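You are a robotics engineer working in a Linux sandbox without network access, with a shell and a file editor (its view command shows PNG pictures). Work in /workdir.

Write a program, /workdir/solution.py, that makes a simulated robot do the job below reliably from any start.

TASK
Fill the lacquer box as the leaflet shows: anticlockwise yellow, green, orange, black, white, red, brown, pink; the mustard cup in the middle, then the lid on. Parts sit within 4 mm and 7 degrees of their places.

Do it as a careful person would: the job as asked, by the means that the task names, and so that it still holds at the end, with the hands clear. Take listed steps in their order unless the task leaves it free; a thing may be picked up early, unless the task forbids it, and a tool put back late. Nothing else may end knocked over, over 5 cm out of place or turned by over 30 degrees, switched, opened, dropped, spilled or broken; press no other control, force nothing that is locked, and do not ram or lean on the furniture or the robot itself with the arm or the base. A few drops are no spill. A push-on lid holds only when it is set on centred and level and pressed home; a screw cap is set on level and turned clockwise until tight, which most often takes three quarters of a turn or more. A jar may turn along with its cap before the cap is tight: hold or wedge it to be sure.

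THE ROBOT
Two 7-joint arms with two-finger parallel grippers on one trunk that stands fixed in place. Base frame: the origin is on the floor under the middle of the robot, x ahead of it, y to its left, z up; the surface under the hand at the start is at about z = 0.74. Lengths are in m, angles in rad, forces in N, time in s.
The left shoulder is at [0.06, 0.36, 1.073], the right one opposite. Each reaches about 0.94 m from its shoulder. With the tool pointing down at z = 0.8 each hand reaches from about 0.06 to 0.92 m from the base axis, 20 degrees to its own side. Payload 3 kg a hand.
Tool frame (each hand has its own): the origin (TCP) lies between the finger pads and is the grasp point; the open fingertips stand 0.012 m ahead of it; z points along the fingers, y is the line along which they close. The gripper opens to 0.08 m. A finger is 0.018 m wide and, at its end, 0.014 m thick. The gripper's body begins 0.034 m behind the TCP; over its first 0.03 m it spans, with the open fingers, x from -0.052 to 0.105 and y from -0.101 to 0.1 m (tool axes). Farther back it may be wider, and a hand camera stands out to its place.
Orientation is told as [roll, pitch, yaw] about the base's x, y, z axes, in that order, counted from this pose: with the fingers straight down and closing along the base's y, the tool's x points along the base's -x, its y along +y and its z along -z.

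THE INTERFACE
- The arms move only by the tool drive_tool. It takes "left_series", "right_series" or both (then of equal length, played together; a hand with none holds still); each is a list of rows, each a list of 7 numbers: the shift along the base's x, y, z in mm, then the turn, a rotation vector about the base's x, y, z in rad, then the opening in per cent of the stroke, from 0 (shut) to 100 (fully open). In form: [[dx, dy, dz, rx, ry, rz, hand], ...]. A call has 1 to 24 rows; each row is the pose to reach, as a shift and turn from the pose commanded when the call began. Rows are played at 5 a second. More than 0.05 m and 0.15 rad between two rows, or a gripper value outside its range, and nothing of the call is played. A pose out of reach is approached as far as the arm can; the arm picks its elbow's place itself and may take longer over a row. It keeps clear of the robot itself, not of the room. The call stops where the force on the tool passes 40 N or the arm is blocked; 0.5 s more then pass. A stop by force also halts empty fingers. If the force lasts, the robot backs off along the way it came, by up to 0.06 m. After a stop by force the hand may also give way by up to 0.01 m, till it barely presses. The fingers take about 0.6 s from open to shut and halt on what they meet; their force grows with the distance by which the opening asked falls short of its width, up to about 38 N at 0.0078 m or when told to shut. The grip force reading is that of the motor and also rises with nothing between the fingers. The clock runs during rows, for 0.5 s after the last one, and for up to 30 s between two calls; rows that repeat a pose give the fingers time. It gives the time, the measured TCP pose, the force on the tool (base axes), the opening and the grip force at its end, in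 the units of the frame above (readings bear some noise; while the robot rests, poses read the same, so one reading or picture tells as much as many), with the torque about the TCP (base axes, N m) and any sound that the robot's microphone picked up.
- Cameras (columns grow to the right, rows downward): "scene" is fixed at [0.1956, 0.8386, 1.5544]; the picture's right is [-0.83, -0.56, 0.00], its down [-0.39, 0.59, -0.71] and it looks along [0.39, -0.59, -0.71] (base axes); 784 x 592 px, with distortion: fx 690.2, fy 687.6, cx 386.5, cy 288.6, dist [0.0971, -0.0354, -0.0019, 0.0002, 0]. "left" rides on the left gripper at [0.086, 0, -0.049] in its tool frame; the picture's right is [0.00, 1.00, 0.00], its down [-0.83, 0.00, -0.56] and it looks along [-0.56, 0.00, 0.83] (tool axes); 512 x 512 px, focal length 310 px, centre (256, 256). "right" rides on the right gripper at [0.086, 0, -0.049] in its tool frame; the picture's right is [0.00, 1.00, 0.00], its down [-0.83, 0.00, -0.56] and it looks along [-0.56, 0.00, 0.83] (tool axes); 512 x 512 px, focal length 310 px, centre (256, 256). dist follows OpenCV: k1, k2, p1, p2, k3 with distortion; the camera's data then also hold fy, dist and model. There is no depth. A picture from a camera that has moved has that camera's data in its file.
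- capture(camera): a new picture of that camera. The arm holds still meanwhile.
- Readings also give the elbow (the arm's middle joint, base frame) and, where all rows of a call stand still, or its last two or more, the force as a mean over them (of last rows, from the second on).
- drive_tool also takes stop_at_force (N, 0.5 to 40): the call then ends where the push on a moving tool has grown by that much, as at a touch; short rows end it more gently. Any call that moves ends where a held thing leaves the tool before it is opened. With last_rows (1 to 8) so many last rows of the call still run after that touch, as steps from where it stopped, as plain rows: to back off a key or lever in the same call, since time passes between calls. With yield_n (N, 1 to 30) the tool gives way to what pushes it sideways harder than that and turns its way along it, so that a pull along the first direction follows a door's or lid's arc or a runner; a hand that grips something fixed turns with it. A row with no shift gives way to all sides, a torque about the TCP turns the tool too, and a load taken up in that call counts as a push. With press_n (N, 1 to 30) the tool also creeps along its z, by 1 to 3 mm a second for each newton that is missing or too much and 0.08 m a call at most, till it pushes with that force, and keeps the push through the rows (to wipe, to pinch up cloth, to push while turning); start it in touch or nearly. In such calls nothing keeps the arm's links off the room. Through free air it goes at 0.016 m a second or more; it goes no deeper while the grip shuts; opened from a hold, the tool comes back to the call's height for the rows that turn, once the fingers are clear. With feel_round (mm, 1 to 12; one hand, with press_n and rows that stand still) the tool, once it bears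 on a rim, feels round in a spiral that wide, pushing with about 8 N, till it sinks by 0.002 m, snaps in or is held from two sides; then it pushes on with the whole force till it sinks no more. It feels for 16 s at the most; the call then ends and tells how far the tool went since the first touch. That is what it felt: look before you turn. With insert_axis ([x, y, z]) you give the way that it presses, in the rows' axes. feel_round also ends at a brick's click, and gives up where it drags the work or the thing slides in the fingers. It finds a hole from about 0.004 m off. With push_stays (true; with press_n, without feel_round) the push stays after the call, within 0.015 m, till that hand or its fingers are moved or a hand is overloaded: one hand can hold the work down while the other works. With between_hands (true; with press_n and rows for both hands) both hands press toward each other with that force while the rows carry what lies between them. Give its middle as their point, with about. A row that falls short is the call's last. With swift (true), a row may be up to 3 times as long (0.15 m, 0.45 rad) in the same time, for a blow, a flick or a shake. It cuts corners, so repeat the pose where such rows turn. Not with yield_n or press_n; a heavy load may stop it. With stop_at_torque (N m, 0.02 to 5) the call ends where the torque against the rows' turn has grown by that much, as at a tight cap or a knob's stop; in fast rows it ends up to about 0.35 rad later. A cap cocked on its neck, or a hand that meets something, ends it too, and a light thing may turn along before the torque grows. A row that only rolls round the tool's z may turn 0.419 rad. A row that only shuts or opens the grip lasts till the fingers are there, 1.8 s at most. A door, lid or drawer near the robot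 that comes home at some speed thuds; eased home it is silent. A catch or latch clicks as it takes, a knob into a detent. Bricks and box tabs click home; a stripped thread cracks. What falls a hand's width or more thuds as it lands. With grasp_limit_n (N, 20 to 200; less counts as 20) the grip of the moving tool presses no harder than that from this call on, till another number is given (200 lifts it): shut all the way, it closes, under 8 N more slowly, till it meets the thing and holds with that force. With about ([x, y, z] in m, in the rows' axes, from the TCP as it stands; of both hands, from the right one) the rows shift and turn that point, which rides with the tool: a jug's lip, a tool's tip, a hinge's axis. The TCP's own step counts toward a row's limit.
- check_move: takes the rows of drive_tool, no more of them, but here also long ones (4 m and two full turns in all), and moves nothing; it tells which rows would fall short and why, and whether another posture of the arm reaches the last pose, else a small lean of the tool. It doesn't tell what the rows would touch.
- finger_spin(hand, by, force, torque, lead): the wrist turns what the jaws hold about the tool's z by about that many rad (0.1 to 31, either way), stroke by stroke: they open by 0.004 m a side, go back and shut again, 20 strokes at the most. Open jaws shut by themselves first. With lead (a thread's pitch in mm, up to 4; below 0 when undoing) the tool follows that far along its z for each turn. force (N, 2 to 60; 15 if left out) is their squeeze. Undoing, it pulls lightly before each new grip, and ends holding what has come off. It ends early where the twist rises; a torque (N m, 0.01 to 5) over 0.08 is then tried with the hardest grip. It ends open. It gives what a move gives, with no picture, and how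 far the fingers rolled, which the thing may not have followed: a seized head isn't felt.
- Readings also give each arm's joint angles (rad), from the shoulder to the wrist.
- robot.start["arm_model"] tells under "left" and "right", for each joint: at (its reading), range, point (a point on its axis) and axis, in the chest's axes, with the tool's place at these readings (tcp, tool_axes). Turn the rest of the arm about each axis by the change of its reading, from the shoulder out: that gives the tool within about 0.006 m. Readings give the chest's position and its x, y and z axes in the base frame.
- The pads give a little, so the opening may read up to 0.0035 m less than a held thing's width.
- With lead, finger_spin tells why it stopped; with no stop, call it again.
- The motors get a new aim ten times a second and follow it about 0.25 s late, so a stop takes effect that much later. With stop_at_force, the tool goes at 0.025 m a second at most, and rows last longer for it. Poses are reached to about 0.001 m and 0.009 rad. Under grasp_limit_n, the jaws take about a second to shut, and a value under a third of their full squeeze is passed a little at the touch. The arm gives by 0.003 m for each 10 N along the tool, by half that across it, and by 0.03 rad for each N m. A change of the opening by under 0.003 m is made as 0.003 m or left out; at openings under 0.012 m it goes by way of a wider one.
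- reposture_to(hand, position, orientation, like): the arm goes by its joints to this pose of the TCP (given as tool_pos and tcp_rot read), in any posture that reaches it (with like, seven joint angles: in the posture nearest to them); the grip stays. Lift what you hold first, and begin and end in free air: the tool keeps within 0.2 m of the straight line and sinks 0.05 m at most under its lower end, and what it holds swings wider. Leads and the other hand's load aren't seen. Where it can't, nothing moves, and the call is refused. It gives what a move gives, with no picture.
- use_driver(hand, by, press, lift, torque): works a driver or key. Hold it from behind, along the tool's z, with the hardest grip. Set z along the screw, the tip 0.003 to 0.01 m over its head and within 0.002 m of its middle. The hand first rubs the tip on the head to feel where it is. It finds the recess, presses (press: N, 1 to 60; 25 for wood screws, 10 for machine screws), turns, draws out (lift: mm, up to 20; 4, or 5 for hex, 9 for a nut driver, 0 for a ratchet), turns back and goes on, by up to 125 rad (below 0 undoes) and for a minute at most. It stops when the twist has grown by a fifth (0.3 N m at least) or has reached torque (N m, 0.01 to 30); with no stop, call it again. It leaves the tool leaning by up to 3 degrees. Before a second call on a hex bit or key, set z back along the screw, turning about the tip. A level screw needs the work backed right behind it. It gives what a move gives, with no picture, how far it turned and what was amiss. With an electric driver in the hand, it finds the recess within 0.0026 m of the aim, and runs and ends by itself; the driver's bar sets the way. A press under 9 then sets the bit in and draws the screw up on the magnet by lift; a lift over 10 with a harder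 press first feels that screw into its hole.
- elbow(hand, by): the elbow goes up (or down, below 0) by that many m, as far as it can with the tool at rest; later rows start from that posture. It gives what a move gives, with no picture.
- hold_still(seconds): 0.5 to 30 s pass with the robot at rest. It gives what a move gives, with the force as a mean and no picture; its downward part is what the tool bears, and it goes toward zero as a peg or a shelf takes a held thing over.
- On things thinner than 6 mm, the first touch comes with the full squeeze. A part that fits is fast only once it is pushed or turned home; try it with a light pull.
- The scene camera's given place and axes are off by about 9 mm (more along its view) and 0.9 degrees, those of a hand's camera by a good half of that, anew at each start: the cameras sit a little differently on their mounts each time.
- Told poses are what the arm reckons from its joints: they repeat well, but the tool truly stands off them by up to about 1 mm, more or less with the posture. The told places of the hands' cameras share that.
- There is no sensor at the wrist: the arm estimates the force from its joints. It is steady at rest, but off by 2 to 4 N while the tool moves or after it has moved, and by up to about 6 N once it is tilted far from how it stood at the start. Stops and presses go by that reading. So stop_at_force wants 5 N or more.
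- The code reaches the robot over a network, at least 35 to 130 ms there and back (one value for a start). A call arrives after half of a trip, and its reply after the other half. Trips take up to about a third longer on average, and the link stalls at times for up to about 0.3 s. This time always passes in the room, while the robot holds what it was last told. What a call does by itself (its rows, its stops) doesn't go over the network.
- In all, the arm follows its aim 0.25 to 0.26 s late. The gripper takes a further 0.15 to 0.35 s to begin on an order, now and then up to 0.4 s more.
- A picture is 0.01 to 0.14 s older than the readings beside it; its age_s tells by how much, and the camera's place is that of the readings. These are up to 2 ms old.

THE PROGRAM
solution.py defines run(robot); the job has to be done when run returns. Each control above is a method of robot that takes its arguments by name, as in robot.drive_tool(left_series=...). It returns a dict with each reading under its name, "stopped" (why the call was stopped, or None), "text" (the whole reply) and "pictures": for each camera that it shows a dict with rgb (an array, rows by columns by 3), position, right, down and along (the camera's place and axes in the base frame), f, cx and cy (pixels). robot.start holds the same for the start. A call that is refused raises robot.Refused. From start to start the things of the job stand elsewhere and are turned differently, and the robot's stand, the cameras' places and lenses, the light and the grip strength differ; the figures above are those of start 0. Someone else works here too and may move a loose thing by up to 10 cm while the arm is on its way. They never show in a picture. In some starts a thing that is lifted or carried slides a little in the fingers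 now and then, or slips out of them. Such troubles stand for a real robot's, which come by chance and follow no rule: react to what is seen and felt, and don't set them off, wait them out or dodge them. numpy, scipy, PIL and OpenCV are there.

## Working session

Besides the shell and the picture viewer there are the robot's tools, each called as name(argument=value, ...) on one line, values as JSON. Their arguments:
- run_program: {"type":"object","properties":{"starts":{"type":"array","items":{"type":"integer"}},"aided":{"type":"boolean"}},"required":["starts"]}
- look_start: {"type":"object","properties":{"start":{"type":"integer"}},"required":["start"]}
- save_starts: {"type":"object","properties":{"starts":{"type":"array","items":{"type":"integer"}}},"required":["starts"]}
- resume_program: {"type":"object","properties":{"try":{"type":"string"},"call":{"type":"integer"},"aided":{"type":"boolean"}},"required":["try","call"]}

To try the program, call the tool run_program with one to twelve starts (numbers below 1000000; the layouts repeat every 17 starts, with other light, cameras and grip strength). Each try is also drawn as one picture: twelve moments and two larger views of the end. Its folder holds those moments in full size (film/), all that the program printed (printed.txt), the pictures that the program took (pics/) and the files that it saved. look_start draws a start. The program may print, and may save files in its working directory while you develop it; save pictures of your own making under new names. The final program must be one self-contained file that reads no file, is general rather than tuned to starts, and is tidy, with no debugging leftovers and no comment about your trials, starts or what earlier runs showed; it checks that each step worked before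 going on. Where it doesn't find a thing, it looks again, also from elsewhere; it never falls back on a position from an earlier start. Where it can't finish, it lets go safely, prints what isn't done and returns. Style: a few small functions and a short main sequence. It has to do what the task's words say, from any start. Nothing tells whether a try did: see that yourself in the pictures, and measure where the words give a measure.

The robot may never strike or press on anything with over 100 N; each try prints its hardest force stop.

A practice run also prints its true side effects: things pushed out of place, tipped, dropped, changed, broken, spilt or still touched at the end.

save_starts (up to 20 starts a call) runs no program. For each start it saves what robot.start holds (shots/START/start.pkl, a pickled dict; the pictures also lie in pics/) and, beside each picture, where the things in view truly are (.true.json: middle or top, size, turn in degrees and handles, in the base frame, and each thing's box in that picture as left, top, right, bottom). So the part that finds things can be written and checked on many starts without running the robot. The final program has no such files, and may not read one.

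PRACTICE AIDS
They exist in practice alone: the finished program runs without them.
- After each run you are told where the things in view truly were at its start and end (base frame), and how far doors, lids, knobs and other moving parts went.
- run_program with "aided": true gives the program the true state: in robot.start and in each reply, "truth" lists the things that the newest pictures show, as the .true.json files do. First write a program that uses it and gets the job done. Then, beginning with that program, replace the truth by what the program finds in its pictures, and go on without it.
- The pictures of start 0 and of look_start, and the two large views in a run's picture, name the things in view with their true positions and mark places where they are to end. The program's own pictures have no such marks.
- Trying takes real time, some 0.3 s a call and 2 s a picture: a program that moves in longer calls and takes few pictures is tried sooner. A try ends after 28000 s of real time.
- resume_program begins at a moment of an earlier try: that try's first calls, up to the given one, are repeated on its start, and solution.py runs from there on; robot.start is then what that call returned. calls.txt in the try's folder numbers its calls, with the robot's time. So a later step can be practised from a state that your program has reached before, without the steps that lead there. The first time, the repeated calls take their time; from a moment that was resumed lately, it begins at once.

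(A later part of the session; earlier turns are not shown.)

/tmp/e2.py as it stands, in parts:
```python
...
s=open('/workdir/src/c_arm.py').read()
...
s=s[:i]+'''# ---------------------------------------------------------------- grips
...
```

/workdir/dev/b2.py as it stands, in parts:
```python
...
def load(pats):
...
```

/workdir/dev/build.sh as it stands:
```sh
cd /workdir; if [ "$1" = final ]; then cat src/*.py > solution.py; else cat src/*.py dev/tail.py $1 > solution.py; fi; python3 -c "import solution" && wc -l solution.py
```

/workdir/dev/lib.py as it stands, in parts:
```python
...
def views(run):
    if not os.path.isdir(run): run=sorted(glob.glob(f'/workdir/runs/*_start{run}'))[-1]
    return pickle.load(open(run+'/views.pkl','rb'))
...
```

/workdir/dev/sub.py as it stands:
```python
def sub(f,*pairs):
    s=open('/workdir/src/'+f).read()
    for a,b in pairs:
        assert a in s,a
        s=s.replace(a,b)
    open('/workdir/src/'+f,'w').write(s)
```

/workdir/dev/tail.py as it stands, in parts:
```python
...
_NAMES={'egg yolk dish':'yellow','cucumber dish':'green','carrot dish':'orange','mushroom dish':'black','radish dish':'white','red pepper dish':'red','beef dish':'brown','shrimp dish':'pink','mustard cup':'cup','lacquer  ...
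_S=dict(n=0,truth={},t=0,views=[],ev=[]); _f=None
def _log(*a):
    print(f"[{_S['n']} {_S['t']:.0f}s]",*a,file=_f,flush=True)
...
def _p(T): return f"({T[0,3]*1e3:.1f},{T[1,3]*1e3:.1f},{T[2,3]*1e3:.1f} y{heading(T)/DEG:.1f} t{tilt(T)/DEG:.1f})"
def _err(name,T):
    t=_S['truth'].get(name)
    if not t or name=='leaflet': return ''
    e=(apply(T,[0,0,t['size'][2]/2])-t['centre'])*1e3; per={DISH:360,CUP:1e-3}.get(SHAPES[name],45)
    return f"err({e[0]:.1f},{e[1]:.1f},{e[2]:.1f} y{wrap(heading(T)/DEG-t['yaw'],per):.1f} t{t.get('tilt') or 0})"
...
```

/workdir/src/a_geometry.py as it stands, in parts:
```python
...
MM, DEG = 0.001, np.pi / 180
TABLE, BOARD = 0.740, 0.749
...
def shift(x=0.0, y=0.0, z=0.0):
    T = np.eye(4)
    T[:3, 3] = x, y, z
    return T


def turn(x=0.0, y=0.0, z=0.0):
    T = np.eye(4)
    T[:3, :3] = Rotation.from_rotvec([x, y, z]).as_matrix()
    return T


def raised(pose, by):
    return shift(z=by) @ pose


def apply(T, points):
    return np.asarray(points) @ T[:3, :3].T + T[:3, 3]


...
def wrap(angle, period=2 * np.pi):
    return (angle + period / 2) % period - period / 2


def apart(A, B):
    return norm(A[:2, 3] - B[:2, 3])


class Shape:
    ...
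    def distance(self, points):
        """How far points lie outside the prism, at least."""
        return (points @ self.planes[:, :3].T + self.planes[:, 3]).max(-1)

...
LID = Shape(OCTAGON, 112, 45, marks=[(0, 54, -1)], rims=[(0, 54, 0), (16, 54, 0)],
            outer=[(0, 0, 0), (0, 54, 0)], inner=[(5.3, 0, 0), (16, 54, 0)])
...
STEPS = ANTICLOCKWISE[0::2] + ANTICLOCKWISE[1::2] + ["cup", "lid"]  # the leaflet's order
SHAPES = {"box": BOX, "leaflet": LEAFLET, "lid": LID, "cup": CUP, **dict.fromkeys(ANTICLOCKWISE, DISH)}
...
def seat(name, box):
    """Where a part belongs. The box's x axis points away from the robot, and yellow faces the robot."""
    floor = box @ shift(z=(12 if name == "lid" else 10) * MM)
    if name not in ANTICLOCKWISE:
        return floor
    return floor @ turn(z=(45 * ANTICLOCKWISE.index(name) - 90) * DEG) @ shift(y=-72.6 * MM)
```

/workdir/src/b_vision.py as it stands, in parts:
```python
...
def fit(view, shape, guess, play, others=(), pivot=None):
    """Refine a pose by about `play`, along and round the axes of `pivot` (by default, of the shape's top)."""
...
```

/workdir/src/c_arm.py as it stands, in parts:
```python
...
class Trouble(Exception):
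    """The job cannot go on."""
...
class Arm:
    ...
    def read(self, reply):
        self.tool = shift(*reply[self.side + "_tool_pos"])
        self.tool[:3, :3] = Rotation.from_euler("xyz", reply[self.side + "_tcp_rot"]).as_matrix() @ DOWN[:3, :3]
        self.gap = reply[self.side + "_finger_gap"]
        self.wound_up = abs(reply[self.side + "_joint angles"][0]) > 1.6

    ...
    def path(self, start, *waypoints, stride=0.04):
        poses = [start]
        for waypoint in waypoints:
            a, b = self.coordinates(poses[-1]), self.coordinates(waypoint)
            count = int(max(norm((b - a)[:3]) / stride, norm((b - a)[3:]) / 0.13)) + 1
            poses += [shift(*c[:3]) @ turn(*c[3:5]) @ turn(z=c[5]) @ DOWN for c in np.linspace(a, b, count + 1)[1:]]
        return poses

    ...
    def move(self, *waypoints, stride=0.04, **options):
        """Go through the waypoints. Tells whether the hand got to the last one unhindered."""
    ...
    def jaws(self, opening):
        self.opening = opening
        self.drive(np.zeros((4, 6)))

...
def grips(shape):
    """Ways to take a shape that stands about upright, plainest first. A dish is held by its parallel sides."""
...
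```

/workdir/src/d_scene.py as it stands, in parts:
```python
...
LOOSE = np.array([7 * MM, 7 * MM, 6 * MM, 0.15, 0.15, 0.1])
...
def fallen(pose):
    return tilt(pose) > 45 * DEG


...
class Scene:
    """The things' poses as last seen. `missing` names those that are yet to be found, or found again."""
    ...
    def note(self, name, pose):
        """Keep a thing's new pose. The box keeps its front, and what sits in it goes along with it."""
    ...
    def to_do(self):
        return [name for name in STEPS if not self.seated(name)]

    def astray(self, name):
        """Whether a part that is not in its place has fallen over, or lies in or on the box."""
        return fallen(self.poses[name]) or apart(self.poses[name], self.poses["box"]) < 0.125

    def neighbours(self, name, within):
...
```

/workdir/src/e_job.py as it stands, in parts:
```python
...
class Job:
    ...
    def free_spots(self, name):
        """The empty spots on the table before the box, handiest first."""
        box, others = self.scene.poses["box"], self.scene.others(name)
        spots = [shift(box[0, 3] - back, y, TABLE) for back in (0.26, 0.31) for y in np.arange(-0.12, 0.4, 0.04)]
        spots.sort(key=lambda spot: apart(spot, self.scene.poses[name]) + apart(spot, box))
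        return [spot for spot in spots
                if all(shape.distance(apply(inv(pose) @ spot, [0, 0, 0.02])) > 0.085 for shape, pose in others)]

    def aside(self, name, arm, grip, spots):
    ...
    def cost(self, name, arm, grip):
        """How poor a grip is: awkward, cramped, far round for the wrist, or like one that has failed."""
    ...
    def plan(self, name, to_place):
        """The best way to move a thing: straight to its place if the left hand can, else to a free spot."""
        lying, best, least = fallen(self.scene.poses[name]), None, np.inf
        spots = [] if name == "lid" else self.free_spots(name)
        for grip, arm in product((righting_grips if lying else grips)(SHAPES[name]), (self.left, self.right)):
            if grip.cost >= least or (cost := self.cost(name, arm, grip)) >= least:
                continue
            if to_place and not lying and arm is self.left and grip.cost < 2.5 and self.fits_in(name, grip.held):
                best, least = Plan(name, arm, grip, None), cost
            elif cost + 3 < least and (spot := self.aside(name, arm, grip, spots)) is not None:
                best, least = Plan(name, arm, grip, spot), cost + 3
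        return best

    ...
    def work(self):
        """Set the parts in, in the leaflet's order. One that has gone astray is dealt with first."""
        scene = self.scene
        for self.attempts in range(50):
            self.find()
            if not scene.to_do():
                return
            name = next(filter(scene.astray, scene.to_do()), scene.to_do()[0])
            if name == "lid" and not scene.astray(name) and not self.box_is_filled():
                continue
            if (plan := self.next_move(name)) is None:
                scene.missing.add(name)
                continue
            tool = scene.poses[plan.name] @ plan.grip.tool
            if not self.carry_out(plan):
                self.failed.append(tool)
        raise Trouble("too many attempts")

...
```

View /workdir/runs/014_start15/film.png

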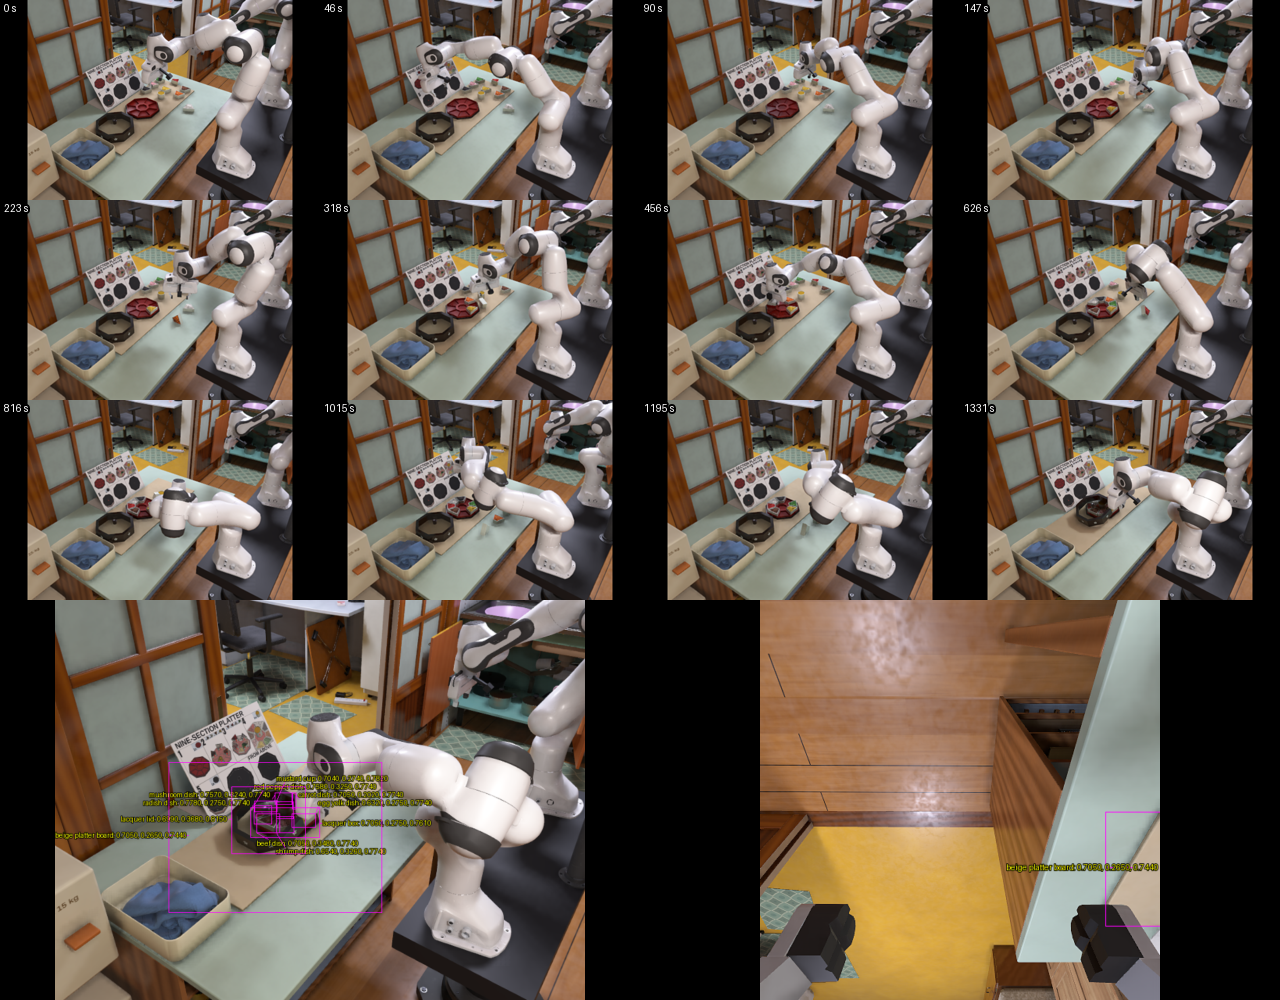

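```bash
cd /workdir; python3 - <<'E'
import sys; sys.path.insert(0,'dev')
from sub import sub
sub('d_scene.py',('''        return fallen(self.poses[name]) or apart(self.poses[name], self.poses["box"]) < 0.125
''','''        near = 0.22 if name == "lid" else 0.125
        return fallen(self.poses[name]) or apart(self.poses[name], self.poses["box"]) < near
'''))
sub('e_job.py',('''        """The empty spots on the table before the box, handiest first."""
        box, others = self.scene.poses["box"], self.scene.others(name)
        spots = [shift(box[0, 3] - back, y, TABLE) for back in (0.26, 0.31) for y in np.arange(-0.12, 0.4, 0.04)]
        spots.sort(key=lambda spot: apart(spot, self.scene.poses[name]) + apart(spot, box))
        return [spot for spot in spots
                if all(shape.distance(apply(inv(pose) @ spot, [0, 0, 0.02])) > 0.085 for shape, pose in others)]
''','''        """The empty spots on the table before the box (for the lid, on the board beside it), handiest first."""
        box, others = self.scene.poses["box"], self.scene.others(name)
        if name == "lid":
            room, spots = 0.13, [shift(y=side) @ box for side in (0.26, -0.26)]
        else:
            room, spots = 0.085, [shift(box[0, 3] - back, y, TABLE)
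                                  for back in (0.26, 0.31) for y in np.arange(-0.12, 0.4, 0.04)]
        spots.sort(key=lambda spot: apart(spot, self.scene.poses[name]) + apart(spot, box))
        return [spot for spot in spots
                if all(shape.distance(apply(inv(pose) @ spot, [0, 0, 0.02])) > room for shape, pose in others)]
'''),('''        spots = [] if name == "lid" else self.free_spots(name)
''','''        spots = self.free_spots(name)
        to_place &= not lying and not (name == "lid" and self.scene.astray(name))
'''),('if to_place and not lying and arm','if to_place and arm'),
('next(filter(scene.astray, scene.to_do()), scene.to_do()[0])','next(filter(scene.astray, scene.to_do()[::-1]), scene.to_do()[0])'))
E
cat > dev/lidprobe.py <<'E'

# ======================= DEV: drop the lid on its way, again and again
_L=dict(f=[0.65,0.3,0.85,0.45,0.93,0.2,0.55,0.75],rng=np.random.default_rng(1),TRUTH=True)
_oldhover=Job.hover
def _hover(s,arm,name,held,goal):
    if name!='lid' or not _L['f'] or apart(goal,s.scene.poses['box'])>0.05: return _oldhover(s,arm,name,held,goal)
    f=_L['f'].pop(0); R=_L['rng']; old=s.travel
    def travel(arm,end,height):
        T=end.copy(); T[:2,3]=arm.tool[:2,3]*(1-f)+end[:2,3]*f+[R.uniform(-.04,.04)*(1-f),0]
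        s.travel=old; return old(arm,T@turn(z=R.uniform(-.3,.3)*(1-f)),height)
    s.travel=travel; _oldhover(s,arm,name,held,goal); s.travel=old
    arm.jaws(0.05); arm.move(raised(arm.tool,0.002)); arm.jaws(0)
    T={_NAMES.get(t['name']):t for t in arm.robot.r.capture(camera='scene').get('truth') or []}; t=T['lid']; _L['t']=t
    _log('DROP',f,t['centre'],t['yaw'],t.get('tilt'),'from box',((np.array(t['centre'][:2])-s.scene.poses['box'][:2,3])*1e3).round(),'others off',[(n,_err2(s,n,u)) for n,u in T.items() if n in STEPS[:-1] and (_err2(s,n,u)>3 or u.get('tilt'))])
    return False
def _err2(s,n,u): return round(norm(apply(seat(n,s.scene.poses['box']),[0,0,u['size'][2]/2])-u['centre'])*1e3)
Job.hover=_hover
_olddf=Scene.discover_fallen
def _df(s,views,spot,names):
    _olddf(s,views,spot,names)
    if 'lid' in s.missing and _L['TRUTH']:
        t=_L['t']; d=np.array(t['centre'][:2])-s.poses['box'][:2,3]; d/=norm(d); a=t.get('tilt',0)*DEG
        G=shift(*t['centre'])@turn(-d[1]*a,d[0]*a)@turn(z=wrap(t['yaw']*DEG,45*DEG))@shift(z=-0.039)
        for v in views:
            F=fit(v,LID,G,LOOSE); _log('  truth fit',v.no,_p(F.pose),np.round(F[1:],2),_err('lid',F.pose))
        _S['views'][views[-1].no]['lid']=([v.no for v in views],spot,dict(s.poses),F.pose)
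        s.note('lid',F.pose)
Scene.discover_fallen=_df
E
sh dev/build.sh dev/lidprobe.py
```

```text
1338 solution.py
```

resume_program(try="008_start10", call=201, aided=true)

```text
start 10: the program ran to its end; ended at 1861 s after 358 calls; force stops 0; side effects: none; picture: runs/017_start10/film.png
truly, at the start (base frame, m): egg yolk dish middle [0.655, -0.147, 0.764], turned 0.0 degrees; cucumber dish middle [0.769, -0.275, 0.764], turned -82.0 degrees; carrot dish middle [0.498, -0.148, 0.764], turned -165.0 degrees; mushroom dish middle [0.76, -0.058, 0.764], turned -132.0 degrees; radish dish middle [0.471, -0.023, 0.762], turned -36.0 degrees; red pepper dish middle [0.613, -0.256, 0.764], turned -54.0 degrees; beef dish middle [0.496, -0.239, 0.764], turned 179.0 degrees; shrimp dish middle [0.772, -0.147, 0.764], turned 0.0 degrees; mustard cup middle [0.655, -0.06, 0.772], turned -90.0 degrees; lacquer lid middle [0.635, 0.401, 0.788], turned -93.0 degrees; lacquer box middle [0.655, 0.125, 0.761], turned -90.0 degrees; beige platter board middle [0.655, 0.115, 0.744], turned -90.0 degrees; platter leaflet middle [0.928, 0.115, 0.873], turned -90.0 degrees
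truly, at the end (base frame, m): egg yolk dish middle [0.582, 0.125, 0.774], turned -90.0 degrees; cucumber dish middle [0.604, 0.073, 0.774], turned -45.0 degrees; carrot dish middle [0.656, 0.052, 0.774], turned 1.0 degrees; mushroom dish middle [0.707, 0.073, 0.774], turned 44.0 degrees; radish dish middle [0.728, 0.124, 0.774], turned 90.0 degrees; red pepper dish middle [0.706, 0.176, 0.774], turned 135.0 degrees; beef dish middle [0.654, 0.197, 0.774], turned -180.0 degrees; shrimp dish middle [0.603, 0.176, 0.774], turned -134.0 degrees; mustard cup middle [0.656, 0.125, 0.782], turned 48.0 degrees; lacquer lid middle [0.648, 0.226, 0.816], turned -96.0 degrees; blue shorts middle [0.619, 0.642, 0.777], its own corners (two of the hem, then the upper outer ends) [[0.609, 0.596, 0.745], [0.739, 0.605, 0.745], [0.737, 0.71, 0.75], [0.589, 0.735, 0.746]], the middle of its top edge [0.695, 0.662, 0.745], 18% lying open; washing basket middle [0.64, 0.648, 0.78], turned 0.0 degrees
truly, parts that move: hall end sliding door slides from 660 (shut) to 0 (open) mm: 0 at the start, 0 to 0 on the way, 0 at the end; inner hall end sliding door slides from 660 (shut) to 0 (open) mm: 0 at the start, 0 to 0 on the way, 0 at the end
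Stopped, too many attempts. Not in place: lid
cpu 917 events: ['slip lid', 'deliver lid']
```

```bash
cd /workdir; cat runs/017_start10/printed.txt; grep -v "refresh [a-km-z].*True\|hover z\|force on the tool changed\|lowered\|found [a-km-z]" runs/017_start10/log.txt | cut -c1-190 | head -150
```

```text
Stopped, too many attempts. Not in place: lid
cpu 917 events: ['slip lid', 'deliver lid']
[7 408s] mount_from_fingers [-1.  -4.2 -0.8] [-0.28  0.06  0.02] 0.95
[13 417s] mount_from_fingers [ 3.1 -4.3  7.4] [-0.28  0.2   0.47] 0.86
[15 421s]  v4 discover left: ['box']
[17 423s]  v5 discover left: ['box']
[20 430s]  v6 discover left: ['box']
[22 433s]  v7 discover left: ['box']
[24 436s]  v8 discover left: ['box']
[26 438s]  v9 discover left: ['box']
[28 441s]  v10 discover left: ['box']
[30 444s]  v11 discover left: ['box']
[33 449s]  v12 discover left: []
[37 458s] mount_from_box [ 3.  -3.3  6.8] [0.42 0.25 0.46] 0.79 (654.7,125.3,748.9 y0.3 t0.0) err(-0.3,0.3,-0.1 y0.3 t0)
[39 461s]  v15 discover left: []
[39 461s]       found leaflet (954.9,116.4,838.2 y-0.0 t59.9) 
[41 464s]  v16 discover left: ['green', 'lid', 'orange', 'yellow']
[43 470s]  v17 discover left: ['green', 'orange', 'yellow']
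[43 470s]       found lid (631.9,401.7,749.6 y-2.9 t0.4) err(-2.8,0.9,0.6 y0.1 t0)
[46 481s]  v18 discover left: []
[49 490s] PLAN lid left cost 0.0 grip (0.0,0.0,70.0 y0.0 t0.0) open 0.060 hand (632.4,402.0,819.6 y-2.9 t0.4) spot False
[51 495s]   v20 refresh lid True q0.97 s0.75 v0.92 (632.8,401.7,748.9 y-2.9 t0.5) err(-1.8,0.7,-0.1 y0.1 t0) 
[53 496s]   v21 refresh lid True q0.99 s0.77 v0.49 (633.0,401.7,748.8 y-2.8 t0.5) err(-1.7,0.7,-0.2 y0.2 t0) 
[56 502s]   v22 held lid q0.82 s0.68 v0.24 gap 0.0278 change (0.0,0.3,0.0 y0.1 t0.1) at (633.1,401.9,748.9 y-3.0 t0.2) err(-1.7,0.9,-0.1 y0.0 t0)
[60 509s] DROP 0.65 [0.648, 0.226, 0.816] -96.0 15 from box [ -5. 100.] others off []
[61 509s] EVENT slip lid
[61 509s] EVENT deliver lid
[61 509s] END lid seated False (-12.4,165.4,55.8 y-5.6 t0.2)
[63 511s]  v24 discover left: ['lid']
[65 515s]  v25 discover left: ['lid']
[67 520s]  v26 discover left: ['lid']
[67 520s]   truth fit 24 (645.4,216.5,778.6 y-5.7 t14.7) [0.99 0.71 0.88] err(-1.9,0.4,0.3 y0.3 t15)
[67 520s]   truth fit 25 (646.1,215.1,778.4 y-5.7 t15.2) [0.99 0.69 0.88] err(-1.3,-0.7,0.0 y0.3 t15)
[67 520s]   truth fit 26 (646.5,218.0,776.7 y-5.7 t14.3) [0.99 0.96 0.91] err(-1.0,1.6,-1.5 y0.3 t15)
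[67 520s] PLAN lid None
[67 520s] PLAN brown None
[67 520s] PLAN pink None
[67 520s] PLAN red None
[67 520s] PLAN cup None
[69 541s]  v27 discover left: ['lid']
[71 544s]  v28 discover left: ['lid']
[73 548s]  v29 discover left: ['lid']
[73 548s]   truth fit 27 (645.9,216.8,778.4 y-5.6 t14.8) [0.98 0.97 0.81] err(-1.4,0.7,0.2 y0.4 t15)
[73 548s]   truth fit 28 (645.7,215.8,777.6 y-5.5 t15.0) [0.97 1.   0.81] err(-1.6,-0.2,-0.8 y0.5 t15)
[73 548s]   truth fit 29 (646.0,217.9,777.6 y-5.6 t14.4) [0.99 1.   0.87] err(-1.4,1.6,-0.6 y0.4 t15)
[73 548s] PLAN lid None
[73 548s] PLAN brown None
[73 548s] PLAN pink None
[73 548s] PLAN red None
[73 548s] PLAN cup None
[75 567s]  v30 discover left: ['lid']
[77 570s]  v31 discover left: ['lid']
[79 574s]  v32 discover left: ['lid']
[79 574s]   truth fit 30 (645.6,216.9,778.5 y-5.6 t14.8) [0.98 0.97 0.81] err(-1.7,0.8,0.2 y0.4 t15)
[79 574s]   truth fit 31 (646.0,215.8,777.5 y-5.6 t15.0) [0.95 1.   0.81] err(-1.4,-0.1,-0.8 y0.4 t15)
[79 574s]   truth fit 32 (646.2,218.1,777.7 y-5.7 t14.4) [0.96 1.   0.84] err(-1.2,1.8,-0.5 y0.3 t15)
[79 574s] PLAN lid None
[79 574s] PLAN brown None
[79 574s] PLAN pink None
[79 574s] PLAN red None
[79 574s] PLAN cup None
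[81 595s]  v33 discover left: ['lid']
[83 598s]  v34 discover left: ['lid']
[85 604s]  v35 discover left: ['lid']
[85 604s]   truth fit 33 (645.7,217.1,778.7 y-5.6 t14.8) [0.98 0.97 0.81] err(-1.6,1.0,0.4 y0.4 t15)
[85 604s]   truth fit 34 (646.2,215.4,777.4 y-5.6 t15.1) [0.94 1.   0.79] err(-1.2,-0.4,-1.0 y0.4 t15)
[85 604s]   truth fit 35 (646.5,218.5,777.8 y-5.6 t14.3) [0.95 1.   0.84] err(-1.0,2.1,-0.4 y0.4 t15)
[85 604s] PLAN lid None
[85 604s] PLAN brown None
[85 604s] PLAN pink None
[85 604s] PLAN red None
[85 604s] PLAN cup None
[87 624s]  v36 discover left: ['lid']
[89 627s]  v37 discover left: ['lid']
[91 631s]  v38 discover left: ['lid']
[91 631s]   truth fit 36 (645.6,217.1,778.5 y-5.6 t14.8) [0.98 0.97 0.8 ] err(-1.7,1.0,0.2 y0.4 t15)
[91 631s]   truth fit 37 (645.8,216.0,777.8 y-5.6 t15.0) [0.94 1.   0.8 ] err(-1.5,0.1,-0.5 y0.4 t15)
[91 631s]   truth fit 38 (646.0,217.9,777.6 y-5.6 t14.5) [0.95 1.   0.84] err(-1.4,1.6,-0.6 y0.4 t15)
[91 631s] PLAN lid None
[91 631s] PLAN brown None
[91 631s] PLAN pink None
[91 631s] PLAN red None
[91 631s] PLAN cup None
[93 652s]  v39 discover left: ['lid']
[95 655s]  v40 discover left: ['lid']
[97 659s]  v41 discover left: ['lid']
[97 659s]   truth fit 39 (645.7,216.9,778.6 y-5.6 t14.8) [0.97 0.97 0.81] err(-1.6,0.8,0.3 y0.4 t15)
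[97 659s]   truth fit 40 (646.1,215.6,777.7 y-5.6 t15.0) [0.93 1.   0.79] err(-1.2,-0.3,-0.7 y0.4 t15)
[97 659s]   truth fit 41 (646.0,217.9,777.5 y-5.6 t14.5) [0.95 1.   0.84] err(-1.4,1.6,-0.7 y0.4 t15)
[97 659s] PLAN lid None
[97 659s] PLAN brown None
[97 659s] PLAN pink None
[97 659s] PLAN red None
[97 659s] PLAN cup None
[99 679s]  v42 discover left: ['lid']
[101 683s]  v43 discover left: ['lid']
[103 688s]  v44 discover left: ['lid']
[103 688s]   truth fit 42 (645.6,216.8,778.5 y-5.6 t14.8) [0.98 0.97 0.81] err(-1.7,0.7,0.2 y0.4 t15)
[103 688s]   truth fit 43 (646.1,215.4,777.5 y-5.6 t15.1) [0.94 1.   0.8 ] err(-1.3,-0.4,-0.8 y0.4 t15)
[103 688s]   truth fit 44 (646.5,218.4,777.6 y-5.7 t14.3) [0.94 1.   0.84] err(-0.9,2.0,-0.6 y0.3 t15)
[103 688s] PLAN lid None
[103 688s] PLAN brown None
[103 688s] PLAN pink None
[103 688s] PLAN red None
[103 688s] PLAN cup None
[105 709s]  v45 discover left: ['lid']
[107 712s]  v46 discover left: ['lid']
[109 716s]  v47 discover left: ['lid']
[109 716s]   truth fit 45 (645.4,216.9,778.7 y-5.6 t14.8) [0.98 0.97 0.8 ] err(-1.9,0.8,0.4 y0.4 t15)
[109 716s]   truth fit 46 (646.1,215.8,777.5 y-5.6 t15.0) [0.93 1.   0.79] err(-1.3,-0.1,-0.8 y0.4 t15)
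[109 716s]   truth fit 47 (646.1,218.0,777.7 y-5.7 t14.4) [0.95 1.   0.84] err(-1.4,1.7,-0.5 y0.3 t15)
[109 716s] PLAN lid None
[109 716s] PLAN brown None
[109 716s] PLAN pink None
[109 716s] PLAN red None
[109 716s] PLAN cup None
[111 738s]  v48 discover left: ['lid']
[113 741s]  v49 discover left: ['lid']
[115 744s]  v50 discover left: ['lid']
[115 744s]   truth fit 48 (645.8,217.2,778.6 y-5.6 t14.8) [0.97 0.97 0.8 ] err(-1.5,1.2,0.3 y0.4 t15)
[115 744s]   truth fit 49 (645.9,215.8,777.4 y-5.6 t15.0) [0.95 1.   0.8 ] err(-1.4,-0.2,-1.0 y0.4 t15)
[115 744s]   truth fit 50 (645.9,218.1,777.7 y-5.6 t14.5) [0.97 1.   0.86] err(-1.5,1.8,-0.5 y0.4 t15)
[115 744s] PLAN lid None
[115 744s] PLAN brown None
[115 744s] PLAN pink None
[115 744s] PLAN red None
[115 744s] PLAN cup None
[117 765s]  v51 discover left: ['lid']
[119 769s]  v52 discover left: ['lid']
[121 774s]  v53 discover left: ['lid']
[121 774s]   truth fit 51 (645.5,216.8,778.6 y-5.6 t14.7) [0.98 0.97 0.8 ] err(-1.8,0.7,0.4 y0.4 t15)
[121 774s]   truth fit 52 (646.3,215.2,777.6 y-5.7 t15.1) [0.94 1.   0.81] err(-1.2,-0.7,-0.7 y0.3 t15)
[121 774s]   truth fit 53 (646.4,218.3,777.6 y-5.6 t14.3) [0.93 1.   0.83] err(-1.1,2.0,-0.6 y0.4 t15)
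[121 774s] PLAN lid None
[121 774s] PLAN brown None
[121 774s] PLAN pink None
[121 774s] PLAN red None
[121 774s] PLAN cup None
[123 794s]  v54 discover left: ['lid']
[125 798s]  v55 discover left: ['lid']
[127 802s]  v56 discover left: ['lid']
[127 802s]   truth fit 54 (645.7,216.9,778.5 y-5.6 t14.8) [0.98 0.97 0.81] err(-1.6,0.8,0.2 y0.4 t15)
[127 802s]   truth fit 55 (645.9,215.4,777.6 y-5.6 t15.1) [0.94 1.   0.8 ] err(-1.5,-0.5,-0.8 y0.4 t15)
[127 802s]   truth fit 56 (646.2,218.1,777.5 y-5.6 t14.4) [0.96 1.   0.85] err(-1.2,1.7,-0.7 y0.4 t15)
[127 802s] PLAN lid None
[127 802s] PLAN brown None
[127 802s] PLAN pink None
[127 802s] PLAN red None
[127 802s] PLAN cup None
[129 822s]  v57 discover left: ['lid']
[131 825s]  v58 discover left: ['lid']
[133 829s]  v59 discover left: ['lid']
```

```bash
cd /workdir; cat > dev/t18.py <<'E'
exec(open('/workdir/dev/lib.py').read())
Vs=views('/workdir/runs/017_start10')
e=[e for e in Vs if 'lid' in e][0]; nos,spot,poses,P=e['lid']
class R: start=pickle.load(open(sorted(glob.glob('/workdir/shots/*/start.pkl'))[0],'rb'))
j=Job(R); j.scene.poses=poses; j.scene.missing=set(); j.scene.note('lid',P)
print(len(j.free_spots('lid')))
box=poses['box']
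for s in (.26,-.26): print([(n,round(SHAPES[n].distance(apply(inv(p)@shift(y=s)@box,[0,0,.02])),3)) for n,p in poses.items()])
print([j.cost('lid',j.left,g) for g in grips(LID)])
E
python3 dev/t18.py
```

```text
0
[('box', np.float64(0.148)), ('leaflet', np.float64(0.166)), ('cup', np.float64(0.232)), ('brown', np.float64(0.161)), ('red', np.float64(0.101)), ('black', np.float64(0.241)), ('white', np.float64(0.243)), ('pink', np.float64(0.106)), ('lid', np.float64(0.052)), ('green', np.float64(0.242)), ('orange', np.float64(0.305)), ('yellow', np.float64(0.243))]
[('box', np.float64(0.148)), ('leaflet', np.float64(0.166)), ('cup', np.float64(0.232)), ('brown', np.float64(0.304)), ('red', np.float64(0.242)), ('black', np.float64(0.099)), ('white', np.float64(0.242)), ('pink', np.float64(0.245)), ('lid', np.float64(0.225)), ('green', np.float64(0.1)), ('orange', np.float64(0.16)), ('yellow', np.float64(0.243))]
[np.float64(0.009685750316780518), np.float64(0.06885406602296432), np.float64(0.14739388236270906), inf, np.float64(0.32384501567575985), np.float64(0.24530519933601502), np.float64(0.16676538299627022), np.float64(0.0882255666565254)]
```

```bash
cd /workdir; python3 - <<'E'
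import sys; sys.path.insert(0,'dev')
from sub import sub
sub('e_job.py',('''            room, spots = 0.13, [shift(y=side) @ box for side in (0.26, -0.26)]
        else:
            room, spots = 0.085, [shift(box[0, 3] - back, y, TABLE)
                                  for back in (0.26, 0.31) for y in np.arange(-0.12, 0.4, 0.04)]
        spots.sort(key=lambda spot: apart(spot, self.scene.poses[name]) + apart(spot, box))
        return [spot for spot in spots
                if all(shape.distance(apply(inv(pose) @ spot, [0, 0, 0.02])) > room for shape, pose in others)]
''','''            spots = [shift(y=side) @ box for side in (0.26, -0.26)]
            spots = [spot for spot in spots if all(apart(spot, pose) > 0.175 for _, pose in others)]
        else:
            spots = [shift(box[0, 3] - back, y, TABLE) for back in (0.26, 0.31) for y in np.arange(-0.12, 0.4, 0.04)]
            spots = [spot for spot in spots
                     if all(shape.distance(apply(inv(pose) @ spot, [0, 0, 0.02])) > 0.085 for shape, pose in others)]
        return sorted(spots, key=lambda spot: apart(spot, self.scene.poses[name]) + apart(spot, box))
'''))
E
cat >> dev/t18.py <<'E'
p=j.plan('lid',True); print(p.arm.side,p.spot)
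E
python3 dev/t18.py | tail -5; sed -i 's/for self.attempts in range(50)/for self.attempts in range(50)/' src/e_job.py; cat >> dev/lidprobe.py <<'E'
_oldnext=Job.next_move
def _next(s,name):
    r=_oldnext(s,name)
    if r is None:
        _L['none']=_L.get('none',0)+1
        if _L['none']>1: raise Trouble('no plan')
    return r
Job.next_move=_next
E
sh dev/build.sh dev/lidprobe.py
```

```text
[np.float64(0.009685750316780518), np.float64(0.06885406602296432), np.float64(0.14739388236270906), inf, np.float64(0.32384501567575985), np.float64(0.24530519933601502), np.float64(0.16676538299627022), np.float64(0.0882255666565254)]
left [[ 9.99997867e-01  1.22465077e-03  1.66293570e-03  6.53391441e-01]
 [-1.22422899e-03  9.99999218e-01 -2.54626233e-04  3.85963681e-01]
 [-1.66324623e-03  2.52589876e-04  9.99998585e-01  7.49650599e-01]
 [ 0.00000000e+00  0.00000000e+00  0.00000000e+00  1.00000000e+00]]
1346 solution.py
```

resume_program(try="008_start10", call=201, aided=true)

```text
start 10: the program ran to its end; ended at 951 s after 332 calls; force stops 0; side effects: none; picture: runs/018_start10/film.png
truly, at the start (base frame, m): egg yolk dish middle [0.655, -0.147, 0.764], turned 0.0 degrees; cucumber dish middle [0.769, -0.275, 0.764], turned -82.0 degrees; carrot dish middle [0.498, -0.148, 0.764], turned -165.0 degrees; mushroom dish middle [0.76, -0.058, 0.764], turned -132.0 degrees; radish dish middle [0.471, -0.023, 0.762], turned -36.0 degrees; red pepper dish middle [0.613, -0.256, 0.764], turned -54.0 degrees; beef dish middle [0.496, -0.239, 0.764], turned 179.0 degrees; shrimp dish middle [0.772, -0.147, 0.764], turned 0.0 degrees; mustard cup middle [0.655, -0.06, 0.772], turned -90.0 degrees; lacquer lid middle [0.635, 0.401, 0.788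], turned -93.0 degrees; lacquer box middle [0.655, 0.125, 0.761], turned -90.0 degrees; beige platter board middle [0.655, 0.115, 0.744], turned -90.0 degrees; platter leaflet middle [0.928, 0.115, 0.873], turned -90.0 degrees
truly, at the end (base frame, m): egg yolk dish middle [0.583, 0.125, 0.774], turned -92.0 degrees; cucumber dish middle [0.604, 0.073, 0.774], turned -45.0 degrees; carrot dish middle [0.656, 0.052, 0.774], turned 1.0 degrees; mushroom dish middle [0.707, 0.073, 0.774], turned 44.0 degrees; radish dish middle [0.729, 0.124, 0.774], turned 90.0 degrees; red pepper dish middle [0.707, 0.176, 0.774], turned 135.0 degrees; beef dish middle [0.654, 0.197, 0.774], turned -180.0 degrees; shrimp dish middle [0.603, 0.176, 0.774], turned -134.0 degrees; mustard cup middle [0.654, 0.124, 0.782], turned 50.0 degrees; lacquer lid middle [0.654, 0.125, 0.8], turned 135.0 degrees; blue shorts middle [0.619, 0.642, 0.777], its own corners (two of the hem, then the upper outer ends) [[0.609, 0.596, 0.745], [0.739, 0.605, 0.745], [0.737, 0.71, 0.75], [0.589, 0.735, 0.746]], the middle of its top edge [0.695, 0.662, 0.745], 18% lying open; washing basket middle [0.64, 0.648, 0.78], turned 0.0 degrees
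truly, parts that move: hall end sliding door slides from 660 (shut) to 0 (open) mm: 0 at the start, 0 to 0 on the way, 0 at the end
cpu 65 events: ['slip lid', 'deliver lid', 'slip lid', 'deliver lid', 'slip lid', 'deliver lid', 'slip lid', 'deliver lid']
```

```bash
cd /workdir; grep -v "refresh.*True\|hover z\|force on the tool changed\|found [a-km-z]\|discover\|slip\|deliver" runs/018_start10/log.txt | cut -c1-170 | tail -n +5 | head -90
```

```text
[43 470s]       found lid (631.9,401.7,749.5 y-2.8 t0.4) err(-2.8,0.8,0.5 y0.2 t0)
[49 491s] PLAN lid left cost 0.0 grip (0.0,0.0,70.0 y0.0 t0.0) open 0.060 hand (632.4,401.9,819.5 y-2.8 t0.4) spot False
[56 503s]   v22 held lid q0.85 s0.68 v0.25 gap 0.0278 change (0.1,-0.0,0.2 y-0.3 t0.1) at (633.3,402.0,748.8 y-2.9 t0.2) err(-1.5,1.0,-0.2 y0.1 t0)
[60 511s] DROP 0.65 [0.644, 0.223, 0.816] -97.0 15 from box [-10.  97.] others off []
[61 511s] END lid seated False (-11.9,165.3,55.8 y-5.6 t0.5)
[67 522s]   truth fit 24 (642.2,214.5,778.8 y-6.5 t14.4) [0.99 0.66 0.87] err(-1.6,1.3,0.5 y0.5 t15)
[67 522s]   truth fit 25 (642.8,212.8,778.5 y-6.5 t15.0) [0.98 0.66 0.86] err(-1.0,-0.2,0.1 y0.5 t15)
[67 522s]   truth fit 26 (643.3,215.7,777.2 y-6.6 t14.2) [0.98 0.95 0.89] err(-0.6,2.3,-1.0 y0.4 t15)
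[67 522s] PLAN lid left cost 0.0 grip (0.0,0.0,70.0 y-45.0 t0.0) open 0.060 hand (643.5,232.9,845.0 y-51.6 t14.2) spot (653.5,385.7,749.7 y45.0 t0.1)
[74 532s]   v29 held lid q0.85 s0.70 v0.25 gap 0.027 change (-0.3,0.0,-0.7 y-0.1 t0.0) at (643.8,215.3,777.9 y-6.5 t14.5) err(-1.3,1.1,-0.3 y0.5 t15)
[76 535s]   v30 held lid q0.76 s0.65 v0.25 gap 0.027 change (0.0,0.1,-0.0 y-0.0 t0.0) at (653.2,385.3,795.2 y44.6 t0.2) err(-1.7,0.4,0.2 y-0.4 t0)
[77 539s]   lowered (0.3,0.0,-0.7 y0.1 t0.3)
[80 543s] END lid seated False (0.0,260.1,-13.2 y45.2 t0.5)
[82 547s] PLAN lid left cost 0.0 grip (0.0,0.0,70.0 y-90.0 t0.0) open 0.060 hand (654.4,385.8,818.8 y-44.8 t0.6) spot False
[89 559s]   v35 held lid q0.67 s0.51 v0.24 gap 0.0278 change (-0.3,1.9,0.7 y-0.3 t0.3) at (653.2,387.7,749.4 y44.6 t0.3) err(-2.6,1.5,0.4 y-0.4 t0)
[93 566s] DROP 0.3 [0.634, 0.313, 0.81] -10.0 11 from box [-20. 187.] others off []
[94 566s] END lid seated False (-3.8,249.1,56.3 y79.3 t0.3)
[98 573s]       found lid (633.0,305.2,771.1 y-10.1 t10.9) err(-1.7,-0.5,-0.6 y-0.1 t11)
[98 573s] PLAN lid left cost 0.0 grip (0.0,0.0,70.0 y45.0 t0.0) open 0.060 hand (631.7,318.3,839.9 y34.9 t10.9) spot (653.8,385.8,750.0 y-45.0 t0.1)
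[105 582s]   v41 held lid q0.81 s0.65 v0.25 gap 0.027 change (-0.7,-0.6,-1.0 y-0.3 t1.1) at (633.6,305.1,771.5 y-10.4 t10.5) err(-2.5,-0.9,-0.1 y-0.4 t11)
[107 585s]   v42 held lid q0.80 s0.63 v0.25 gap 0.027 change (0.3,0.4,0.2 y0.1 t0.5) at (654.0,385.4,792.1 y-44.8 t0.5) err(-1.7,0.5,0.1 y0.2 t0)
[108 588s]   lowered (-0.4,0.2,-1.0 y-0.4 t0.2)
[111 592s] END lid seated False (-0.6,260.5,-12.9 y-45.2 t0.5)
[113 595s] PLAN lid left cost 0.0 grip (0.0,0.0,70.0 y90.0 t0.0) open 0.060 hand (653.9,386.3,819.0 y44.8 t0.6) spot False
[120 608s]   v47 held lid q0.75 s0.52 v0.25 gap 0.0278 change (0.1,0.2,-0.2 y0.1 t0.2) at (653.7,385.5,749.0 y-45.3 t0.4) err(-1.1,-0.4,0.0 y-0.3 t0)
[124 615s] DROP 0.85 [0.656, 0.172, 0.814] -90.0 14 from box [ 3. 46.] others off []
[125 615s] END lid seated False (-1.6,108.3,60.3 y-89.3 t0.2)
[131 625s]   truth fit 49 (653.5,163.5,777.1 y0.1 t14.1) [0.99 0.73 0.82] err(-2.1,1.0,0.9 y0.1 t14)
[131 625s]   truth fit 50 (654.0,162.5,776.5 y0.1 t14.6) [0.94 0.75 0.75] err(-1.6,0.4,0.2 y0.1 t14)
[131 625s]   truth fit 51 (654.3,164.2,775.3 y0.1 t13.8) [0.96 0.93 0.82] err(-1.5,1.5,-0.8 y0.1 t14)
[131 625s] PLAN lid left cost 0.0 grip (0.0,0.0,70.0 y-45.0 t0.0) open 0.060 hand (654.7,180.9,843.3 y-44.9 t13.8) spot (653.1,385.9,748.6 y45.0 t0.0)
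[138 635s]   v54 held lid q0.84 s0.69 v0.25 gap 0.027 change (0.0,-0.1,-0.5 y0.1 t0.3) at (654.8,163.9,776.1 y-0.1 t14.0) err(-1.2,1.3,-0.0 y-0.1 t14)
[140 638s]   v55 held lid q0.84 s0.72 v0.25 gap 0.027 change (0.1,0.1,-0.1 y-0.1 t0.1) at (653.0,386.4,803.1 y44.9 t0.3) err(-1.9,0.5,0.1 y-0.1 t0)
[141 642s]   lowered (0.2,-1.2,0.3 y-0.1 t0.0)
[144 646s] END lid seated False (0.2,259.8,-11.2 y45.0 t0.9)
[146 649s] PLAN lid left cost 0.0 grip (0.0,0.0,70.0 y45.0 t0.0) open 0.060 hand (654.5,385.6,819.2 y90.0 t0.9) spot False
[153 662s]   v60 held lid q0.72 s0.58 v0.23 gap 0.027 change (0.4,0.8,-0.1 y0.5 t0.1) at (654.3,384.7,749.0 y45.3 t0.5) err(-0.6,0.1,-0.0 y0.3 t0)
[157 671s] DROP 0.45 [0.674, 0.277, 0.811] -134.0 12 from box [ 20. 151.] others off []
[158 671s] END lid seated False (6.6,211.7,56.3 y-43.1 t0.1)
[164 682s]   truth fit 62 (670.9,269.6,773.3 y1.8 t11.7) [0.99 0.76 0.85] err(-1.7,0.4,0.5 y0.8 t12)
[164 682s]   truth fit 63 (671.4,267.9,773.3 y2.0 t12.3) [0.97 0.73 0.84] err(-1.2,-0.9,0.4 y1.0 t12)
[164 682s]   truth fit 64 (672.0,271.0,771.9 y1.8 t11.4) [0.92 0.97 0.8 ] err(-0.8,1.6,-0.8 y0.8 t12)
[164 682s] PLAN lid left cost 0.0 grip (0.0,0.0,70.0 y-45.0 t0.0) open 0.060 hand (674.1,284.7,840.5 y-43.2 t11.4) spot (653.7,385.9,750.0 y45.0 t0.1)
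[171 692s]   v67 held lid q0.69 s0.56 v0.25 gap 0.0278 change (-0.6,0.3,0.3 y-0.4 t0.5) at (671.3,269.9,772.6 y1.5 t11.7) err(-1.7,1.7,-0.2 y0.5 t12)
[173 695s]   v68 held lid q0.83 s0.67 v0.25 gap 0.0278 change (0.1,0.0,0.0 y0.0 t0.2) at (653.4,386.4,792.2 y44.5 t0.5) err(-1.3,0.6,0.2 y-0.5 t0)
[174 699s]   lowered (0.1,-0.5,-1.0 y0.4 t0.1)
[177 702s] END lid seated False (-0.4,259.8,-13.0 y45.7 t0.5)
[179 705s] PLAN lid left cost 0.0 grip (0.0,0.0,70.0 y-135.0 t0.0) open 0.060 hand (654.1,385.7,819.0 y-89.3 t0.6) spot False
[186 719s]   v73 held lid q0.77 s0.66 v0.26 gap 0.0275 change (-0.5,-0.3,-0.5 y-0.2 t0.0) at (654.9,386.6,748.9 y45.5 t0.2) err(-1.1,1.5,-0.1 y-0.5 t0)
[190 728s] DROP 0.93 [0.65, 0.156, 0.815] 3.0 14 from box [-4. 30.] others off []
[191 728s] END lid seated False (0.1,88.2,59.7 y136.2 t0.3)
[197 738s]   truth fit 75 (648.4,147.1,777.5 y2.7 t14.1) [0.93 0.68 0.74] err(-1.9,0.6,0.3 y-0.3 t14)
[197 738s]   truth fit 76 (648.5,146.4,776.8 y2.7 t14.7) [0.94 0.76 0.73] err(-1.9,0.3,-0.4 y-0.3 t14)
[197 738s]   truth fit 77 (648.8,148.1,776.3 y2.7 t13.9) [0.92 0.9  0.79] err(-1.8,1.4,-0.8 y-0.3 t14)
[197 738s] PLAN lid left cost 0.0 grip (0.0,0.0,70.0 y-45.0 t0.0) open 0.060 hand (647.8,164.9,844.3 y-42.3 t13.9) spot (653.7,386.0,749.5 y45.0 t0.1)
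[204 748s]   v80 held lid q0.83 s0.61 v0.24 gap 0.027 change (0.0,-0.0,0.4 y0.2 t0.5) at (649.6,147.3,777.2 y3.0 t13.6) err(-1.0,0.5,0.1 y-0.0 t14)
[206 750s]   v81 held lid q0.81 s0.70 v0.25 gap 0.027 change (-0.5,0.5,-0.3 y-0.5 t0.5) at (652.6,386.7,802.8 y44.5 t0.3) err(-1.6,0.6,-0.2 y-0.5 t1)
[207 755s]   lowered (-0.3,-0.6,-0.5 y-0.1 t0.1)
[210 758s] END lid seated False (-0.3,259.6,-12.4 y45.3 t0.5)
[212 761s] PLAN lid left cost 0.0 grip (0.0,0.0,70.0 y180.0 t0.0) open 0.060 hand (654.3,385.5,819.1 y-134.8 t0.6) spot False
[219 775s]   v86 held lid q0.72 s0.59 v0.25 gap 0.0278 change (-0.3,0.2,0.3 y-0.1 t0.5) at (656.2,385.8,749.0 y45.0 t0.1) err(0.1,1.7,-0.0 y0.0 t0)
[223 784s] DROP 0.2 [0.672, 0.339, 0.808] 179.0 10 from box [ 18. 213.] others off []
[224 784s] END lid seated False (2.4,259.8,56.6 y178.9 t0.2)
[226 787s]       found lid (668.7,333.0,769.4 y-1.3 t10.4) err(-2.6,1.0,-0.2 y-0.3 t10)
[226 787s] PLAN lid left cost 0.0 grip (0.0,0.0,70.0 y0.0 t0.0) open 0.060 hand (670.0,345.6,838.2 y-1.3 t10.4) spot (653.6,386.0,749.8 y-0.0 t0.1)
[233 797s]   v91 held lid q0.81 s0.67 v0.25 gap 0.0278 change (0.0,-0.1,-0.5 y0.2 t0.2) at (669.8,333.0,769.2 y-1.5 t10.4) err(-1.9,1.1,-0.4 y-0.5 t10)
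[235 798s]   v92 held lid q0.85 s0.75 v0.24 gap 0.0275 change (-0.1,-0.0,-0.1 y0.1 t0.1) at (653.6,385.4,779.4 y0.1 t0.2) err(-1.3,0.6,0.4 y0.1 t0)
[236 801s]   lowered (0.4,0.3,-0.8 y0.1 t0.0)
[239 804s] END lid seated False (-0.5,260.3,-12.9 y0.2 t0.4)
[241 808s] PLAN lid left cost 0.0 grip (0.0,0.0,70.0 y180.0 t0.0) open 0.060 hand (653.8,386.3,819.1 y-179.8 t0.5) spot False
[249 823s]   v97 held lid q0.87 s0.68 v0.25 gap 0.0278 change (-0.0,0.4,-0.5 y-0.0 t0.5) at (655.7,385.8,748.9 y0.2 t0.2) err(0.6,0.8,-0.1 y0.2 t0)
[254 834s] DROP 0.55 [0.646, 0.243, 0.816] -7.0 15 from box [ -8. 117.] others off []
[255 834s] END lid seated False (-1.6,186.4,55.3 y175.2 t0.4)
[261 846s]   truth fit 99 (643.1,233.6,778.8 y-7.5 t14.6) [0.99 0.65 0.89] err(-2.0,0.4,0.6 y-0.5 t15)
[261 846s]   truth fit 100 (643.5,232.1,778.9 y-7.5 t15.1) [0.98 0.64 0.85] err(-1.6,-0.8,0.5 y-0.5 t15)
[261 846s]   truth fit 101 (644.1,234.9,777.1 y-7.5 t14.3) [0.98 0.94 0.88] err(-1.1,1.5,-1.1 y-0.5 t15)
[261 846s] PLAN lid left cost 0.0 grip (0.0,0.0,70.0 y-45.0 t0.0) open 0.060 hand (645.5,252.2,844.9 y-52.5 t14.3) spot (653.6,385.9,749.5 y45.0 t0.1)
[268 856s]   v104 held lid q0.79 s0.66 v0.25 gap 0.027 change (-0.2,0.7,-0.6 y-0.1 t0.5) at (644.2,234.3,778.0 y-7.6 t14.6) err(-1.2,1.1,-0.2 y-0.6 t15)
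[270 859s]   v105 held lid q0.82 s0.69 v0.25 gap 0.027 change (0.1,-0.0,0.1 y-0.2 t0.1) at (654.0,386.3,795.7 y44.7 t0.1) err(-1.0,0.3,-0.3 y-0.3 t0)
[271 864s]   lowered (0.2,0.3,-0.7 y0.1 t0.2)
[274 866s] END lid seated False (-1.0,260.5,-12.4 y45.3 t0.5)
[276 870s] PLAN lid left cost 0.0 grip (0.0,0.0,70.0 y-45.0 t0.0) open 0.060 hand (653.3,386.4,819.2 y0.3 t0.6) spot False
[283 882s]   v110 held lid q0.80 s0.64 v0.24 gap 0.027 change (0.8,-0.2,0.6 y-0.0 t0.2) at (653.1,386.6,748.9 y45.2 t0.2) err(-1.8,0.6,-0.1 y0.2 t0)
[287 890s] DROP 0.75 [0.661, 0.197, 0.814] 45.0 14 from box [ 7. 71.] others off []
[288 890s] END lid seated False (-2.7,134.5,56.4 y45.4 t0.4)
[294 899s]   truth fit 112 (658.6,189.2,776.8 y1.3 t13.8) [0.95 0.72 0.81] err(-1.7,1.4,0.7 y1.3 t14)
[294 899s]   truth fit 113 (658.6,188.2,776.6 y1.3 t14.3) [0.96 0.78 0.8 ] err(-1.8,0.7,0.4 y1.3 t14)
[294 899s]   truth fit 114 (659.2,190.0,775.7 y1.4 t13.7) [0.93 0.95 0.78] err(-1.2,2.3,-0.4 y1.4 t14)
[294 899s] PLAN lid left cost 0.0 grip (0.0,0.0,70.0 y-45.0 t0.0) open 0.060 hand (660.2,206.6,843.7 y-43.6 t13.7) spot (653.7,386.0,749.6 y45.0 t0.1)
[301 909s]   v117 held lid q0.90 s0.73 v0.24 gap 0.0275 change (-0.3,0.1,-0.6 y0.4 t0.2) at (659.7,189.5,776.5 y1.3 t13.8) err(-0.9,0.9,0.3 y1.3 t14)
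```

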